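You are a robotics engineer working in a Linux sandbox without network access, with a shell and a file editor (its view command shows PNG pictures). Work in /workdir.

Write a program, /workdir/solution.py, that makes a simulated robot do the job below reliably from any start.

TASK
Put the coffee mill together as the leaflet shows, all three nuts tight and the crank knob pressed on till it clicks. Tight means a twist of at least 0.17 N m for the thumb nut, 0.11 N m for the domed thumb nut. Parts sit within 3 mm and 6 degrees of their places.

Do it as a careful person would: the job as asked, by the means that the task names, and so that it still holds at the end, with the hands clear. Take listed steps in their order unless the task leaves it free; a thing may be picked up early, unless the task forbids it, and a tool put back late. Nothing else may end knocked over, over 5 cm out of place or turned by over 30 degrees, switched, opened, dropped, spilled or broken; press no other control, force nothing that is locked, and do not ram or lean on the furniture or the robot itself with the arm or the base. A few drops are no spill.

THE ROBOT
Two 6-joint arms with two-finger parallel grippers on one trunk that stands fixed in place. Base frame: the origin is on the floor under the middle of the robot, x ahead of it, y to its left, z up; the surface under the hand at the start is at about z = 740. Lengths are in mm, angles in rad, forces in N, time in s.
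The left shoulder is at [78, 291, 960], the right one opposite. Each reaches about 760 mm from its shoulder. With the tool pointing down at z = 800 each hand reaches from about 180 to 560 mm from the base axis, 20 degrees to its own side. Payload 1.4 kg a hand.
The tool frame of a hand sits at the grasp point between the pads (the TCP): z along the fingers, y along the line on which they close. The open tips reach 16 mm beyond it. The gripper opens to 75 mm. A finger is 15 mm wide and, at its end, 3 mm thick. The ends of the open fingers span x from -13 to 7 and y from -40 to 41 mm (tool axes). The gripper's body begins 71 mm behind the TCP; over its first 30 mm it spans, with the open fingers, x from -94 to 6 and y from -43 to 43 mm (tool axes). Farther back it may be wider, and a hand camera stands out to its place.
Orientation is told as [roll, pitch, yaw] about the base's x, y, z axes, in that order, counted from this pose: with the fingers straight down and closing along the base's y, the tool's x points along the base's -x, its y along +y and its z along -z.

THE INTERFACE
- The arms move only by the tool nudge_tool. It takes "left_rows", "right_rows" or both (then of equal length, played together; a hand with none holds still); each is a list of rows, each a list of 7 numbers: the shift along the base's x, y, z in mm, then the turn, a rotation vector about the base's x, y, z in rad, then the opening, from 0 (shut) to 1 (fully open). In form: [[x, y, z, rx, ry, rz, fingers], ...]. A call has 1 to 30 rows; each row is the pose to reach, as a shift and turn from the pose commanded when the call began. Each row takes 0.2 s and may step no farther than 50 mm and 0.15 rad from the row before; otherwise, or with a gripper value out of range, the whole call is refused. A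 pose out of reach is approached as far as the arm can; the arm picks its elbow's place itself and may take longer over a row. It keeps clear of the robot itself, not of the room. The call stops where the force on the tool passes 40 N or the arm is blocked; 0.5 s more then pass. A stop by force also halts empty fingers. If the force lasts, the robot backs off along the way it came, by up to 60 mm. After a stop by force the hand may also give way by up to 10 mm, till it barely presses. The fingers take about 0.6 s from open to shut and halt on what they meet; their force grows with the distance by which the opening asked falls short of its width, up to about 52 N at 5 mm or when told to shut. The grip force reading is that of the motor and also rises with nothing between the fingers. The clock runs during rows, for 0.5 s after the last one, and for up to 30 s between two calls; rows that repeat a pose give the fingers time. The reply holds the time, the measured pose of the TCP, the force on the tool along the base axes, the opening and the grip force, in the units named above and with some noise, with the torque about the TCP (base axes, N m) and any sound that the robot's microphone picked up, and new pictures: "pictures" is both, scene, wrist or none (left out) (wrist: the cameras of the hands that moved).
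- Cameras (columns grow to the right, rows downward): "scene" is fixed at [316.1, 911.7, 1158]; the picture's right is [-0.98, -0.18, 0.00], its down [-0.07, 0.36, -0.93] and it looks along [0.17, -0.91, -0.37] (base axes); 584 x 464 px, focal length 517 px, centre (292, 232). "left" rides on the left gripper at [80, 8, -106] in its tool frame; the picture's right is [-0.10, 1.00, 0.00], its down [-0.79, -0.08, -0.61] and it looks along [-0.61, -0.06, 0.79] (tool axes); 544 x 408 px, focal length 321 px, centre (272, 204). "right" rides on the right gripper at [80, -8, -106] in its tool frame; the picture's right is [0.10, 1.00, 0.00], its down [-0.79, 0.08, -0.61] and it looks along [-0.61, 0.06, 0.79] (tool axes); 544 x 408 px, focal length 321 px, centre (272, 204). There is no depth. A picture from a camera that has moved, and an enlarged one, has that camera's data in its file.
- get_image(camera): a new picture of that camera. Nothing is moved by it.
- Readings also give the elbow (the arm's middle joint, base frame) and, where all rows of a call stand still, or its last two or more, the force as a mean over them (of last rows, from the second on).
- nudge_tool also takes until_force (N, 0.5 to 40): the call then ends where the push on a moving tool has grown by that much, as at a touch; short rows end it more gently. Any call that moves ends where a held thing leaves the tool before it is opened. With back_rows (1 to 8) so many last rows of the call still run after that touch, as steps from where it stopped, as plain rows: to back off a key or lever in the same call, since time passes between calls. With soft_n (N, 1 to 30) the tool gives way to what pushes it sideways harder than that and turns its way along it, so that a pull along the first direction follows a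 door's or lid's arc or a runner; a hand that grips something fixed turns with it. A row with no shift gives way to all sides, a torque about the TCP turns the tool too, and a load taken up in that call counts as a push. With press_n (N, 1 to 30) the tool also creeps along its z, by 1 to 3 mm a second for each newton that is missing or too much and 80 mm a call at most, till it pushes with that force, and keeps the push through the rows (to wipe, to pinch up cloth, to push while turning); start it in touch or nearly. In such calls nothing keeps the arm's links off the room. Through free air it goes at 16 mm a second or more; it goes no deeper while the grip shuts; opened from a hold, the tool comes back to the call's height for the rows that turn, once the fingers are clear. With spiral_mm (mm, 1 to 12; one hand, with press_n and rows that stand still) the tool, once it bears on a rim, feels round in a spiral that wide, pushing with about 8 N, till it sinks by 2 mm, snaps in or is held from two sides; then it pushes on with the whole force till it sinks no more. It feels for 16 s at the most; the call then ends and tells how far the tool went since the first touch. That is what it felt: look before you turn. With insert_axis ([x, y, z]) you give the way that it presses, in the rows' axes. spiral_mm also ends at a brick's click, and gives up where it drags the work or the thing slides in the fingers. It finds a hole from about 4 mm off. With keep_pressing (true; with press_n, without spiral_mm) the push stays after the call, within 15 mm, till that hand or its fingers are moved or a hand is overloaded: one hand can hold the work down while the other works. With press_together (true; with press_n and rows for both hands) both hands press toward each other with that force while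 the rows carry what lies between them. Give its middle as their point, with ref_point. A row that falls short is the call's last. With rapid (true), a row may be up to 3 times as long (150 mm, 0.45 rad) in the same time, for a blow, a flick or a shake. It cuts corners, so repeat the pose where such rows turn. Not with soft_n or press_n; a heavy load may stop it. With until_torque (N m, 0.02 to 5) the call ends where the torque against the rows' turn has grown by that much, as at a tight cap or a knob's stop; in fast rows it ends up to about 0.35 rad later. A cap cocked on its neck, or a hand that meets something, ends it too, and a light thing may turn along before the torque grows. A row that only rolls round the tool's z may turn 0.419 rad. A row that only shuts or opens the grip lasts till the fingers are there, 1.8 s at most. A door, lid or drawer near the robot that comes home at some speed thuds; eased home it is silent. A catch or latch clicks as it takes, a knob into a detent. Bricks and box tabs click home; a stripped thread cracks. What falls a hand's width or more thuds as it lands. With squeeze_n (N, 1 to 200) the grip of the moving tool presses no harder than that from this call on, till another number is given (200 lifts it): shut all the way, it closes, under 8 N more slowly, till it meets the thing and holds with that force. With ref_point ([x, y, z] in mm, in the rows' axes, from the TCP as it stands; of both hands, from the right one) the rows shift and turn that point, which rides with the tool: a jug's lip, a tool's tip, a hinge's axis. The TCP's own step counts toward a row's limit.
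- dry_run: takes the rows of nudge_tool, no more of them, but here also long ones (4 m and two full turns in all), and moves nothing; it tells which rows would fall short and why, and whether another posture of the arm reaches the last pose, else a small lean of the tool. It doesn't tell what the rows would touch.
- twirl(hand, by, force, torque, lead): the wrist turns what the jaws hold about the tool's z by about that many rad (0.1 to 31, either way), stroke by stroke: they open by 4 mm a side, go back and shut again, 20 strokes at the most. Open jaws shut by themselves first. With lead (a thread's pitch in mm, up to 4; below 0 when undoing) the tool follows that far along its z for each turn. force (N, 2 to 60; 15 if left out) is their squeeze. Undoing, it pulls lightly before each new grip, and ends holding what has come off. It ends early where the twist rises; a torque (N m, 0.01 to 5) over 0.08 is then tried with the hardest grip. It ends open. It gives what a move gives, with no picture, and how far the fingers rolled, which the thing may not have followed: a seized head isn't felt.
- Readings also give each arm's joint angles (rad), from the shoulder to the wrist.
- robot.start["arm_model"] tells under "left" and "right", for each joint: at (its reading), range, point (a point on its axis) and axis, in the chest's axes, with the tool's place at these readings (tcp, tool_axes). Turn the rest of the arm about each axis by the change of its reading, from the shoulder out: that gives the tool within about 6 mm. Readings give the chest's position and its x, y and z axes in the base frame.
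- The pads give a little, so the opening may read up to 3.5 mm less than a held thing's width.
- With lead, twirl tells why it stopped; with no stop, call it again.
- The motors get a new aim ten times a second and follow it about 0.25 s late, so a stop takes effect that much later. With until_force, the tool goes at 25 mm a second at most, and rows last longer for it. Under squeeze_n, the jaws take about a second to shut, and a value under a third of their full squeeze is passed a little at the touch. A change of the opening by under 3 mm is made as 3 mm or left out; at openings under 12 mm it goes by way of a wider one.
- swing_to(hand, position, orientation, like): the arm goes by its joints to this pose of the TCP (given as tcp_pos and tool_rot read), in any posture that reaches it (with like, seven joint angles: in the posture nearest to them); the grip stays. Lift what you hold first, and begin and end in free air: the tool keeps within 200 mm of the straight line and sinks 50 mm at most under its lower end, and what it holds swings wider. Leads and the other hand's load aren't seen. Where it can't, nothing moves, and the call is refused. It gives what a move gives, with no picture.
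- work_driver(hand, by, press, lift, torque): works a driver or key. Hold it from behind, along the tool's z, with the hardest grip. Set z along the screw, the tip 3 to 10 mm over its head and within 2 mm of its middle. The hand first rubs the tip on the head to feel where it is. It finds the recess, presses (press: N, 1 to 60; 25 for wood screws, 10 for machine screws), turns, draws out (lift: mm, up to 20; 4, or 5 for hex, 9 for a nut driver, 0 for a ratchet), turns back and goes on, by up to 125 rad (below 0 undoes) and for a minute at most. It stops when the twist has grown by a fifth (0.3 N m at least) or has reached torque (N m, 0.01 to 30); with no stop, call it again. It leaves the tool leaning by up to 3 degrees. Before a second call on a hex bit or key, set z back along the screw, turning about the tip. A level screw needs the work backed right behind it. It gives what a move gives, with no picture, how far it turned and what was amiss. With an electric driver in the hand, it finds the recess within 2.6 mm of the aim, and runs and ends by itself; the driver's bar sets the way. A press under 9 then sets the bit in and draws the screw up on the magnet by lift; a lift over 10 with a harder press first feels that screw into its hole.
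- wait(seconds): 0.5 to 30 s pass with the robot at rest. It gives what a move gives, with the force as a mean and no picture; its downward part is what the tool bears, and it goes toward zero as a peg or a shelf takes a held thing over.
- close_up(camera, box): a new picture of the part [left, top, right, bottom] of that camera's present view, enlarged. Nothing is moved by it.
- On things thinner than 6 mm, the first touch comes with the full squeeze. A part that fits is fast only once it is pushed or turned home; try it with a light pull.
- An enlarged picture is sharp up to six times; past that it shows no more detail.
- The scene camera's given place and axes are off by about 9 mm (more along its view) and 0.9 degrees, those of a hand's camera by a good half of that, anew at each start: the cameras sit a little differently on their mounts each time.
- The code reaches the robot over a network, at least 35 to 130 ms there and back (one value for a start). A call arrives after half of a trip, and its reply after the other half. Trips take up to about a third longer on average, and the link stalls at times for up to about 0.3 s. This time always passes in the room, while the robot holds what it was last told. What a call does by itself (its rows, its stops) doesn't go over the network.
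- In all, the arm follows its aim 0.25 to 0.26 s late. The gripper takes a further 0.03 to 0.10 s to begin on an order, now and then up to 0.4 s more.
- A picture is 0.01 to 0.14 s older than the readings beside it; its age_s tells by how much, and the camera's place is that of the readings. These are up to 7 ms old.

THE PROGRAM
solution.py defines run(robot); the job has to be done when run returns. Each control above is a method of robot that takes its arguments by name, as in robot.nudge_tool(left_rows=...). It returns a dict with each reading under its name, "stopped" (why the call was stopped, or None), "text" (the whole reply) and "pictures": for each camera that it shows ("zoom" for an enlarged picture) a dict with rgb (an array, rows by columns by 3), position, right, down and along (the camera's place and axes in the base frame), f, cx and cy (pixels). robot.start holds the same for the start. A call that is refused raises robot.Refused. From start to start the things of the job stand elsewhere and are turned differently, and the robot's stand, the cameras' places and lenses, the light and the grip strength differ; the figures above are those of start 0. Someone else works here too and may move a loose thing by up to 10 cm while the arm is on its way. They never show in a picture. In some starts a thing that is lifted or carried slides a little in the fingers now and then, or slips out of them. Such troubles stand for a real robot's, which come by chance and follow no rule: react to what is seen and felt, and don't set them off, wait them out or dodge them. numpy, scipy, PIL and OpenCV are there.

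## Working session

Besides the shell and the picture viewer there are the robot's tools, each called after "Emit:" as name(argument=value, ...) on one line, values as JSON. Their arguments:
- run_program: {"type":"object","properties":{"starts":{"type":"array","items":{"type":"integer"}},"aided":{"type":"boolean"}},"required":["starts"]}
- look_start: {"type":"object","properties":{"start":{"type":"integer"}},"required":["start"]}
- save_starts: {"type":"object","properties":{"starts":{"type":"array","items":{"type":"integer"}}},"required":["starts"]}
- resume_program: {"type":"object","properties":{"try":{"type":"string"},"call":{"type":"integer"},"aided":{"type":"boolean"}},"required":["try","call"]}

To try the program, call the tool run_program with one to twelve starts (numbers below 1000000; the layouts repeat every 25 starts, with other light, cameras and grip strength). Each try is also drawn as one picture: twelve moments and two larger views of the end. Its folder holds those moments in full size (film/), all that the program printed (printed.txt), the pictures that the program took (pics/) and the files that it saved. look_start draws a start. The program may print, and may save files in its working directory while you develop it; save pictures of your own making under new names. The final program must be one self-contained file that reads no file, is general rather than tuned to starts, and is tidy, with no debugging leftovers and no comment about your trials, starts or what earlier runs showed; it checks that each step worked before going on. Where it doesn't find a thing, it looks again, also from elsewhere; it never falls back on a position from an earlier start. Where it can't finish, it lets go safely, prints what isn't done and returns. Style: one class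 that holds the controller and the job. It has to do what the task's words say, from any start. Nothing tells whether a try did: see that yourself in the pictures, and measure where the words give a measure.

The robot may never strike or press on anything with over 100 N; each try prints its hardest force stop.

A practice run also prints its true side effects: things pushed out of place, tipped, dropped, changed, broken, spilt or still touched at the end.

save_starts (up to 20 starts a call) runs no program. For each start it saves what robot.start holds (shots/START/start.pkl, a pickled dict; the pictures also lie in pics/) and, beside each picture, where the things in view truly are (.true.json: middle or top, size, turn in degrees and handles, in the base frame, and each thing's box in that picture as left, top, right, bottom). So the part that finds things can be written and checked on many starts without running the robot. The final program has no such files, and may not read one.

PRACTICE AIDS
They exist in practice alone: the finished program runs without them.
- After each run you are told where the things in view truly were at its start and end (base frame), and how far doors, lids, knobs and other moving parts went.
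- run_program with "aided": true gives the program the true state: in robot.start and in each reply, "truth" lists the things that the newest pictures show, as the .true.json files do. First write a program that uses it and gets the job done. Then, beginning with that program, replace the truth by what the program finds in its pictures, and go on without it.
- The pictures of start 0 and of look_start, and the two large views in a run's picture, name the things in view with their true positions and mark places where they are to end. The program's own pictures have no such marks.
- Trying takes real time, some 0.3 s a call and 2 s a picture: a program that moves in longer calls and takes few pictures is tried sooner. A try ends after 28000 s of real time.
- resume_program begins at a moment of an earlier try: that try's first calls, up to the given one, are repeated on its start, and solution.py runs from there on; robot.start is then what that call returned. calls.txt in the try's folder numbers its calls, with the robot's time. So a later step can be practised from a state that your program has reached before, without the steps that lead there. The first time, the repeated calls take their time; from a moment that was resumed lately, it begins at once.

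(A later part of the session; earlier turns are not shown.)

```bash
cd /workdir; ls; ls tools exp runs /tmp/*.py; cat tools/kin.py tools/devbase.py exp/jc.py
```

```text
exp
pics
runs
shots
solution.py
start0
tools
viz
/tmp/a1.py
/tmp/a2.py
/tmp/a3.py
/tmp/a4.py
/tmp/a5.py
/tmp/a6.py
/tmp/a7.py
/tmp/a8.py
/tmp/a9.py
/tmp/e.py

exp:
e1.py
e2.py
e3.py
e4.py
e5.py
jc.py

runs:
002_start1
004_start1
005_start12
006_start1
007_start12
008_start1
008_start12
009_start13
009_start2
009_start6

tools:
__pycache__
devbase.py
kin.py
mk.sh
mont.py
plot.py
tab.py
vis.py
import numpy as np, pickle
from scipy.spatial.transform import Rotation as Rot
def rv(v): return Rot.from_rotvec(v).as_matrix()
R0=np.diag([-1.,1,-1])
def rpy2R(r): return Rot.from_euler('xyz',r).as_matrix()@R0
J=[0,1,3,4,5,6]
class Arm:
    def __init__(s,m,chest=(0,0,960)):
        s.q0=np.array(m['at'])[J]; s.p=np.array(m['point'])[J]+chest; a=np.array(m['axis'])[J]; s.a=a/np.linalg.norm(a,axis=1)[:,None]
        s.rng=np.array(m['range'])[J]; s.t=np.array(m['tcp'])+chest; s.R=Rot.from_matrix(np.array(m['tool_axes']).T).as_matrix()
    def fk(s,q,full=False):
        R=np.eye(3); t=np.zeros(3); P=[];A=[]
        for i in range(6):
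            P.append(R@s.p[i]+t);A.append(R@s.a[i])
            r=rv(s.a[i]*(q[i]-s.q0[i])); t=t+R@(s.p[i]-r@s.p[i]); R=R@r
        if full: return R@s.t+t,R@s.R,np.array(P),np.array(A)
        return R@s.t+t,R@s.R
    def ik(s,p,R,q,it=60):
        q=np.array(q,float)
        for _ in range(it):
            t,Rc,P,A=s.fk(q,True)
            e=np.r_[p-t,200*Rot.from_matrix(R@Rc.T).as_rotvec()]
            if np.linalg.norm(e)<.01: break
            Jm=np.r_[np.cross(A,t-P).T,200*A.T]
            d=np.linalg.solve(Jm.T@Jm+25*np.eye(6),Jm.T@e); d*=min(1,.4/np.abs(d).max())
            q=np.clip(q+d,s.rng[:,0],s.rng[:,1])
        return q,np.linalg.norm(e)
if __name__=='__main__':
    np.set_printoptions(precision=3,suppress=True,linewidth=150)
    d0=pickle.load(open('shots/0/start.pkl','rb'))
    for side in('left','right'):
        A=Arm(d0['arm_model'][side])
        for s in (0,1,3,14,15):
            d=pickle.load(open(f'shots/{s}/start.pkl','rb'))
            p,R=A.fk(np.array(d[side+'_joint angles'])[J])
            Rr=rpy2R(d[side+'_tool_rot']); c=d['pictures'][side]
            print(side,s,p-d[side+'_tcp_pos'],Rot.from_matrix(R@Rr.T).as_rotvec(), Rr.T@(c['position']-d[side+'_tcp_pos']),Rr.T@c['along'],Rr.T@c['right'],c['f'],c['rgb'].shape,d['pictures']['scene']['f'])
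        t,R,P,Ax=A.fk(np.array([0,0,np.pi/2,np.pi/2,np.pi/2,0]),True); print(t);print(R);print(P);print(Ax)
    A=Arm(d0['arm_model']['left'])
    for z in (750,800,850,900,950,980):
      for pitch in (0,15,30,45):
        out=[]
        for yaw in (0,60,90,115):
            ok=[]
            q=A.q0.copy(); q[0]=0
            for r in range(100,760,10):
                R=rv([0,-np.radians(pitch),0])@rv([0,0,np.radians(yaw)])@R0
                q,e=A.ik(np.array([60+r,300,z]),R,q,20)
                if e<1: ok.append(r)
            out.append((ok[0],ok[-1]) if ok else None)
        print(z,pitch,out)
import numpy as np, pickle, time
from scipy.spatial.transform import Rotation as Rot
np.set_printoptions(precision=2,suppress=True,linewidth=170)
def rv(v): return Rot.from_rotvec(v).as_matrix()
def lg(R): return Rot.from_matrix(R).as_rotvec()
R0=np.diag([-1.,1,-1])
def rpy2R(r): return Rot.from_euler('xyz',r).as_matrix()@R0
def ori(yaw=0,pitch=0,roll=0): return rv([0,0,np.radians(yaw)])@rv([0,-np.radians(pitch),0])@rv([np.radians(roll),0,0])@R0
class Dev:
    def __init__(s,robot):
        s.r=robot; s.st=dict(robot.start); s.log=[('start',{},s.strip(robot.start))]; s.open={h:min(1,s.st[h+'_opening']/75) for h in('left','right')}
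        s.cmd={h:s.pose(h) for h in('left','right')}; s.truth=robot.start.get('truth'); s.n=0
    def strip(s,r):
        r=dict(r); r['pictures']={c:{k:v for k,v in p.items() if k!='rgb'} for c,p in (r.get('pictures') or {}).items()}; return r
    def call(s,name,**k):
        r=getattr(s.r,name)(**k); s.n+=1; s.log.append((name,k,s.strip(r)))
        s.st.update({a:b for a,b in r.items() if a not in('pictures',)})
        if r.get('truth'): s.truth=r['truth']
        return r
    def save(s): pickle.dump(s.log,open('log.pkl','wb'))
    def pose(s,h): return np.array(s.st[h+'_tcp_pos']),rpy2R(s.st[h+'_tool_rot'])
    def thing(s,n,k=0): return [t for t in s.truth if t['name']==n][k]
    def nudge(s,h,dp=(0,0,0),dr=(0,0,0),op=None,step=30,n=None,hold=0,**k):
        dp=np.array(dp,float);dr=np.array(dr,float)
        if op is not None: s.open[h]=op
        n=n or max(1,int(np.ceil(max(np.linalg.norm(dp)/step,np.linalg.norm(dr)/.13))))
        rows=[[*(dp*min(i,n)/n),*(dr*min(i,n)/n),s.open[h]] for i in range(1,n+1+hold)]
        rows=[[float(x) for x in r] for r in rows]
        r=s.call('nudge_tool',**{h+'_rows':rows},**k)
        s.cmd[h]=(s.cmd[h][0]+dp,rv(dr)@s.cmd[h][1])
        if r['stopped']: print('   STOP',r['stopped'])
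        return r
    def go(s,h,p,R=None,**k):
        p0,Rc=s.pose(h); R=Rc if R is None else R
        return s.nudge(h,np.array(p)-p0,lg(R@Rc.T),**k)
    def show(s,h,tag=''):
        p,R=s.pose(h); print(f"[{s.n}] {tag} t={s.st['time_s']} p={p} rot={np.degrees(s.st[h+'_tool_rot'])} F={s.st[h+'_contact_force']} T={s.st[h+'_wrist_torque']} op={s.st[h+'_opening']} g={s.st[h+'_grasp_force']}")
import sys; sys.path.insert(0,'/workdir/tools')
from kin import Arm,J
BAND=np.array([6,17,16,9,10,10])*1e-3
class JC(Dev):
    def __init__(s,robot,off={},model=None):
        super().__init__(robot); model=model or robot.start['arm_model']
        s.A={h:Arm(model[h]) for h in('left','right')}; s.off={h:np.radians(off.get(h,np.zeros(6))) for h in s.A}
        s.aim={h:s.q(h) for h in s.A}; s.band={h:BAND.copy() for h in s.A}
    def q(s,h): return s.A[h].ik(*s.pose(h),np.array(s.st[h+'_joint angles'])[J])[0]
    def tp(s,h): return s.A[h].fk(s.q(h)+s.off[h])
    def to(s,h,p,R=None,step=25,op=None,hold=1,tol=5e-4,**k):
        A=s.A[h]; p0,Ra=s.tp(h); R=Ra if R is None else R; p=np.array(p,float); w=lg(R@Ra.T)
        if op is not None: s.open[h]=op
        n=max(1,int(np.ceil(max(np.linalg.norm(p-p0)/step,np.linalg.norm(w)/.09))))
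        q0=q=s.q(h); pa,Rb=A.fk(s.aim[h]); rows=[]; Q=[q0]
        for i in range(1,n+1):
            qn,e=A.ik(p0+(p-p0)*i/n,rv(w*i/n)@Ra,q+s.off[h]); qn=qn-s.off[h]
            if e>1: print('unreachable',e)
            dq=qn-q; sg=np.sign(dq)*(np.abs(dq)*n>tol); aim=qn+sg*s.band[h]; q=qn
            pp,RR=A.fk(aim); rows.append([float(x) for x in(*(pp-pa),*lg(RR@Rb.T),s.open[h])])
        rows+=[rows[-1]]*hold
        r=s.call('nudge_tool',**{h+'_rows':rows},**k)
        if r['stopped']: print('   STOP',r['stopped'])
        qm=s.q(h); s.err=qm-q; s.sg=sg; s.dq=qm-q0; s.aim[h]=aim; s.lag=aim-qm
        if r['stopped']: s.aim[h]=qm
        return r
    def fine(s,h,p,R,tol=.5,n=5,**k):
        for i in range(n):
            s.to(h,p,R,**k)
            if np.linalg.norm(s.tp(h)[0]-p)<tol: break
        return i+1
```

```bash
cd /workdir; cat tools/vis.py; cat tools/tab.py; cat tools/mont.py
```

```text
import numpy as np, cv2, json
from types import SimpleNamespace as NS
from scipy.spatial.transform import Rotation as Rot
def rv(v): return Rot.from_rotvec(v).as_matrix()
def lg(R): return Rot.from_matrix(R).as_rotvec()
def pose(p=(0,0,0),R=np.eye(3)):
    T=np.eye(4); T[:3,:3]=R; T[:3,3]=p; return T
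def inv(T): return pose(-T[:3,:3].T@T[:3,3],T[:3,:3].T)
def app(T,P): return np.asarray(P,float)@T[:3,:3].T+T[:3,3]
def rz(a): return rv([0,0,a])
def box(x0,x1,y0,y1,z0,z1): return NS(kind='box',lo=np.array([x0,y0,z0],float),hi=np.array([x1,y1,z1],float))
def lathe(prof,at=(0,0,0),R=np.eye(3),rings=None):
    prof=np.array(prof,float); return NS(kind='lathe',r=prof[:,0],z=prof[:,1],T=pose(at,R),rings=range(len(prof)) if rings is None else rings)
def within(pr,P,e):
    if pr.kind=='box': return ((P>pr.lo-e)&(P<pr.hi+e)).all(-1)
    Q=(P-pr.T[:3,3])@pr.T[:3,:3]; z=Q[...,2]
    return (z>pr.z[0]-e)&(z<pr.z[-1]+e)&(np.hypot(Q[...,0],Q[...,1])<np.interp(z,pr.z,pr.r)+e)
def solid(sh,P,e=.15):
    m=np.zeros(P.shape[:-1],bool)
    for pr in sh.add: m|=within(pr,P,-e)
    for pr in sh.cut: m&=~within(pr,P,e)
    return m
def seg(a,b,step):
    L=np.linalg.norm(b-a); n=int(round(L/step))
    if n<1: return np.zeros((0,3)),np.zeros((0,3))
    return a+(b-a)*((np.arange(n)+.5)/n)[:,None],np.tile((b-a)/L,(n,1))
def edges(sh,eye,step,counts=None):
    out=[]
    for pr in sh.add+sh.cut:
        if pr.kind=='box':
            for k in range(3):
                for i in(pr.lo,pr.hi):
                    for j in(pr.lo,pr.hi):
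                        a=pr.lo.copy(); a[(k+1)%3]=i[(k+1)%3]; a[(k+2)%3]=j[(k+2)%3]; b=a.copy(); b[k]=pr.hi[k]; out.append(seg(a,b,step))
        else:
            e=app(inv(pr.T),eye); d=np.hypot(*e[:2]); az=np.arctan2(e[1],e[0]); loc=[]
            for i in pr.rings:
                n=max(12,int(2*np.pi*pr.r[i]/step)); a=az+np.arange(n)*2*np.pi/n; c,s=np.cos(a),np.sin(a)
                loc.append((np.c_[pr.r[i]*c,pr.r[i]*s,np.full(n,pr.z[i])],np.c_[-s,c,0*c]))
            if any(pr is q for q in sh.add):
              for i in range(len(pr.r)-1):
                dz=pr.z[i+1]-pr.z[i]
                if dz<.5: continue
                k=(pr.r[i]+(pr.r[i+1]-pr.r[i])/dz*(e[2]-pr.z[i]))/max(d,1e-6)
                if abs(k)<1:
                    for a in(az+np.arccos(k),az-np.arccos(k)):
                        u=np.array([np.cos(a),np.sin(a)]); loc.append(seg(np.r_[u*pr.r[i],pr.z[i]],np.r_[u*pr.r[i+1],pr.z[i+1]],step))
            out+=[(app(pr.T,P),D@pr.T[:3,:3].T) for P,D in loc]
    return np.concatenate([o[0] for o in out]),np.concatenate([o[1] for o in out])
MARCH=np.r_[.6,1.2,2,np.arange(3,150,2.5)]
def hidden(P,eye,sh,T):
    Ti=inv(T); P=app(Ti,P); u=app(Ti,eye)-P; L=np.linalg.norm(u,axis=1); u/=L[:,None]
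    s=((sh.mid-P)*u).sum(1); near=np.linalg.norm(P+u*s[:,None]-sh.mid,axis=1)<sh.rad
    near&=(s+sh.rad>0)&(s-sh.rad<L)
    out=np.zeros(len(P),bool)
    if near.any():
        d=np.maximum(s[near]-sh.rad,0)[:,None]+MARCH[MARCH<2*sh.rad]
        out[near]=solid(sh,P[near,None]+u[near,None]*d[...,None]).any(1)
    return out
def shape(add,cut=()):
    sh=NS(add=list(add),cut=list(cut)); P,_=edges(sh,np.array([0,0,1e4]),3); sh.lo,sh.hi=P.min(0),P.max(0); sh.mid=(sh.lo+sh.hi)/2; sh.rad=np.linalg.norm(P-sh.mid,axis=1).max()+1; return sh
def tube(r,z0,z1,at=(0,0,0),**k): return lathe([(r,z0),(r,z1)],at,**k)
def mkview(p,rgb=None):
    rgb=p['rgb'] if rgb is None else rgb
    img=cv2.GaussianBlur(np.sqrt(rgb.astype(np.float32)*255+400),(0,0),.7)
    return NS(rgb=rgb,img=img,f=p['f'],c=np.array([p['cx'],p['cy']]),T=pose(p['position'],Rot.from_matrix(np.array([p['right'],p['down'],p['along']]).T).as_matrix()),mask=None)
def loadview(fn): return mkview(json.load(open(fn[:-4]+'.json')),cv2.imread(fn)[...,::-1].copy())
def proj(v,P):
    Y=(P-v.T[:3,3])@v.T[:3,:3]; return Y[...,:2]/np.maximum(Y[...,2:],1)*v.f+v.c
def ray(v,uv): 
    uv=np.asarray(uv,float); return np.concatenate([(uv-v.c)/v.f,np.ones(uv.shape[:-1]+(1,))],-1)@v.T[:3,:3].T
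def onplane(v,uv,z):
    d=ray(v,uv); return v.T[:3,3]+d*((z-v.T[2,3])/d[...,2])[...,None]
def outline(v,sh,T,others=(),px=5):
    eye=v.T[:3,3]; step=px*np.linalg.norm(app(T,sh.mid)-eye)/v.f
    P,D=edges(sh,app(inv(T),eye),step); W=app(T,P); uv=proj(v,W); h,w=v.img.shape[:2]
    ok=(uv[:,0]>2)&(uv[:,0]<w-3)&(uv[:,1]>2)&(uv[:,1]<h-3)
    if v.mask is not None: ok[ok]=v.mask[uv[ok,1].astype(int),uv[ok,0].astype(int)]==0
    for s2,T2 in[(sh,T),*others]: ok[ok]=~hidden(W[ok],eye,s2,T2)
    tg=proj(v,W+.05*D@T[:3,:3].T)-uv; L=np.linalg.norm(tg,axis=1)+1e-9; ok&=L>.05*px/step*.15
    tg/=L[:,None]
    return P[ok],uv[ok],np.c_[-tg[ok,1],tg[ok,0]]
def sample(img,uv):
    uv=(uv-.5).astype(np.float32); return cv2.remap(img,uv[...,0],uv[...,1],cv2.INTER_LINEAR,borderMode=cv2.BORDER_REPLICATE)
def search(v,uv,n,w,keep=3):
    s=np.arange(-w-2,w+3); tg=np.c_[n[:,1],-n[:,0]]
    pr=sum(sample(v.img,uv[:,None]+n[:,None]*s[:,None]+k*tg[:,None]) for k in(-1.5,0,1.5))/3
    g=np.linalg.norm(pr[:,2:]-pr[:,:-2],axis=2)/2; a,b,c=g[:,:-2],g[:,1:-1],g[:,2:]
    st=np.where((b>a)&(b>=c),b,0); off=s[2:-2]+.5*(a-c)/np.minimum(a-2*b+c,-1e-6)*(st>0)
    i=np.argsort(-st,1)[:,:keep]; return np.take_along_axis(off,i,1),np.take_along_axis(st,i,1)
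def pick(off,st,now,sig):
    like=np.clip((st-1.)/8,0,1)**.7/(1+((off-now[:,None])/sig)**2)**2
    i=like.argmax(1)[:,None]; return np.take_along_axis(off,i,1)[:,0],np.take_along_axis(like,i,1)[:,0]
def draw(v,items,scale=1):
    im=cv2.resize(v.rgb[...,::-1],None,fx=scale,fy=scale,interpolation=cv2.INTER_CUBIC).copy()
    for k,(sh,T) in enumerate(items):
        _,uv,_=outline(v,sh,T,items[:k]+items[k+1:],px=5/scale)
        for p in uv*scale: cv2.circle(im,(int(p[0]*16-8),int(p[1]*16-8)),10,(0,255,0),-1,cv2.LINE_AA,4)
    return im
RX=rv([np.pi/2,0,0])
DIM=dict(ca=65,ch=89,cb=9,cs=53,rr=22.6,rd=14,ch_r=5.5,ow=30.5,oh=51,
 ring_i=14.5,ring_c=17.5,nut_z=12,lid_z=10,lid_r=5.7,bush_i=5.6,wh_i=5.8,hp=4,hr0=24,hr1=38,hri=35,hh=40,hs=53,hhr=4,hin=20,dome_z=16,dome_r=10,
 ck_l=85,ck_h=10,ck_w=6,ck_t=5,ck_r=9,ck_z=6,ck_p=4)
def models(D):
    D=NS(**D); M={}
    M['coffee mill case']=shape([box(-73,73,-73,73,0,D.cb),box(-D.ca,D.ca,-D.ca,D.ca,D.cb,D.ch)]+[tube(3,D.ch,108,(k*D.cs,k*D.cs,0)) for k in(1,-1)],
        [box(-D.ow,D.ow,-D.ca,32,D.cb,D.oh),tube(D.rr,D.ch-D.rd,D.ch),tube(D.ch_r,D.ch-D.rd-20,D.ch-D.rd)])
    M['grinding ring']=shape([tube(22,0,24)],[lathe([(D.ring_i,0),(D.ring_i,21),(D.ring_c,24)])])
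    M['thumb nut']=shape([lathe([(8,0),(8,D.nut_z),(11,D.nut_z+.01),(11,24)])],[tube(3.4,0,24)])
    M['hopper lid']=shape([lathe([(34,0),(34,6),(40,6.01),(40,D.lid_z),(11,D.lid_z+.01),(11,22)])],[tube(D.lid_r,0,22)])
    M['bush']=shape([tube(9,0,10)],[tube(D.bush_i,0,10)])
    M['setting wheel']=shape([tube(18,0,8)],[tube(D.wh_i,0,8)])
    M['washer']=shape([tube(10,0,3)],[tube(3.7,0,3)])
    M['crank knob']=shape([lathe([(9,0),(9,4),(14.7,18),(15,26),(7,33.5)],rings=[0])])
    M['domed thumb nut']=shape([lathe([(12,0),(12,D.dome_z),(D.dome_r,D.dome_z+.01),(8,20),(4,22.5),(0,23)],rings=[0,1,2])])
    M['hopper']=shape([box(-63,63,-63,63,0,D.hp),lathe([(D.hr0,D.hp),(D.hr1,D.hh)])],[lathe([(D.hin,0),(D.hri,D.hh)])]+[tube(D.hhr,0,D.hp,(k*D.hs,k*D.hs,0)) for k in(1,-1)])
    M['spindle']=shape([lathe([(5,0),(5,17),(13.4,17.01),(7.8,37),(5,37.01),(5,102)]),box(-3.5,3.5,-3.5,3.5,102,113),tube(3,113,130)])
    M['mill drawer']=shape([box(-29.5,29.5,-33,62,0,40),box(-35,35,-40,-33,0,46),lathe([(5,40),(4,50),(9,54),(9,62)],(0,0,22),RX)],[box(-25.5,25.5,-33,58,4,40)])
    M['crank']=shape([tube(11,0,D.ck_h,(-41.5,0,0)),box(-32,D.ck_l-41.5-7,-D.ck_w,D.ck_w,0,D.ck_t),lathe([(D.ck_r,0),(D.ck_r,D.ck_z),(D.ck_p,D.ck_z+.01),(D.ck_p,21)],(D.ck_l-41.5,0,0))],[box(-45.4,-37.6,-3.9,3.9,0,D.ck_h)])
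    return M
def truepose(t): return pose([*t['centre'][:2],t['foot_top_z'][0]],rz(np.radians(t['yaw'])))
def fit(build,x,sig,widths=(12,6,3,2),x0=None,verbose=False,px=5):
    """build(x) -> [(view,[(shape,T),...])]; sig: prior sigmas about x0"""
    x=np.array(x,float); x0=x.copy() if x0 is None else np.array(x0,float); sig=np.array(sig,float)
    for w in widths:
        obs=[]
        for a,(v,items) in enumerate(build(x)):
            for b,(sh,T) in enumerate(items):
                P,uv,n=outline(v,sh,T,items[:b]+items[b+1:],px)
                if len(P): obs.append((a,b,P,uv,n,*search(v,uv,n,w)))
        if not obs: return x,None
        off=np.concatenate([o[5] for o in obs]); st=np.concatenate([o[6] for o in obs])
        def now(x):
            B=build(x); return np.concatenate([((proj(B[a][0],app(B[a][1][b][1],P))-uv)*n).sum(1) for a,b,P,uv,n,_,_ in obs])
        r=now(x); Jm=np.array([(now(x+np.eye(len(x))[i]*sig[i]*1e-3)-r)/1e-3 for i in range(len(x))]).T
        d=np.zeros(len(x))
        for s in np.geomspace(w*.6,max(w*.25,.7),8):
            o,wt=pick(off,st,r+Jm@d,s); wt=wt/max(s,1.5)**2
            H=Jm.T@(Jm*wt[:,None])+np.eye(len(x)); d=np.linalg.solve(H,Jm.T@(wt*(o-r))-(x-x0)/sig)
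        x=x+d*sig; res=o-r-Jm@d; good=(np.abs(res)<1.2)&(wt>0)
        if verbose: print(w,len(r),good.mean().round(2),np.sqrt(np.mean(res[good]**2)).round(2))
    return x,NS(n=len(r),good=good.mean(),rms=np.sqrt(np.mean(res[good]**2)),cov=np.linalg.inv(H)*np.outer(sig,sig))
def moved(v,x):
    w=NS(**vars(v)); w.T=pose(v.T[:3,3]+x[:3],rv(x[3:6])@v.T[:3,:3]); return w
def roughmask(v):
    m=np.zeros(v.img.shape[:2],np.uint8)
    cv2.fillPoly(m,[np.array([(186,166),(200,175),(202,370),(280,370),(280,325),(395,315),(357,200),(358,152),(370,152),(544,300),(544,408),(90,408),(30,335),(130,230)])],1)
    v.mask=m; return v
import json,pickle,glob
short={'coffee mill case':'case','mill drawer':'drw','grinding ring':'ring','spindle':'spin','hopper':'hop','hopper lid':'lid','bush':'bush','setting wheel':'whl','crank':'crk','washer':'wsh','thumb nut':'nut','domed thumb nut':'dome','crank knob':'knob'}
def truth(s):
    T={}
    for c in ('scene','left','right'):
        for t in json.load(open(f'/workdir/shots/{s}/pics/000_{c}.true.json'))['things']:
            T[(t['name'],tuple(t['centre']))]=t
    return list(T.values())
if __name__=='__main__':
  for s in range(25):
    d=pickle.load(open(f'shots/{s}/start.pkl','rb'))
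    T=truth(s)
    am=d['arm_model']
    print(s,'L',d['left_tcp_pos'],'R',d['right_tcp_pos'],'chest',d['chest position'],'sh',am['left']['point'][0],am['right']['point'][0],'cam',d['pictures']['scene']['position'],'z0',T[0]['foot_top_z'][0])
    print('    ',' '.join(f"{short[t['name']]}({t['centre'][0]:.0f},{t['centre'][1]:.0f},{t['yaw']:.0f})" for t in sorted(T,key=lambda t:t['name']) if t['name'] in short))
import sys, cv2, numpy as np
def mont(files, out, cols=3, scale=1.0, label=True):
    ims=[]
    for f in files:
        im=cv2.imread(f) if isinstance(f,str) else f.copy()
        if scale!=1: im=cv2.resize(im,None,fx=scale,fy=scale,interpolation=cv2.INTER_AREA if scale<1 else cv2.INTER_CUBIC)
        if label and isinstance(f,str): cv2.putText(im,'/'.join(f.split('/')[-3:]),(4,14),0,0.45,(0,255,0),1)
        ims.append(im)
    h=max(i.shape[0] for i in ims); w=max(i.shape[1] for i in ims)
    rows=(len(ims)+cols-1)//cols
    M=np.zeros((rows*h,cols*w,3),np.uint8)
    for k,i in enumerate(ims):
        r,c=divmod(k,cols); M[r*h:r*h+i.shape[0],c*w:c*w+i.shape[1]]=i
    cv2.imwrite(out,M)
if __name__=='__main__':
    mont(sys.argv[4:],sys.argv[1],int(sys.argv[2]),float(sys.argv[3]))
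```

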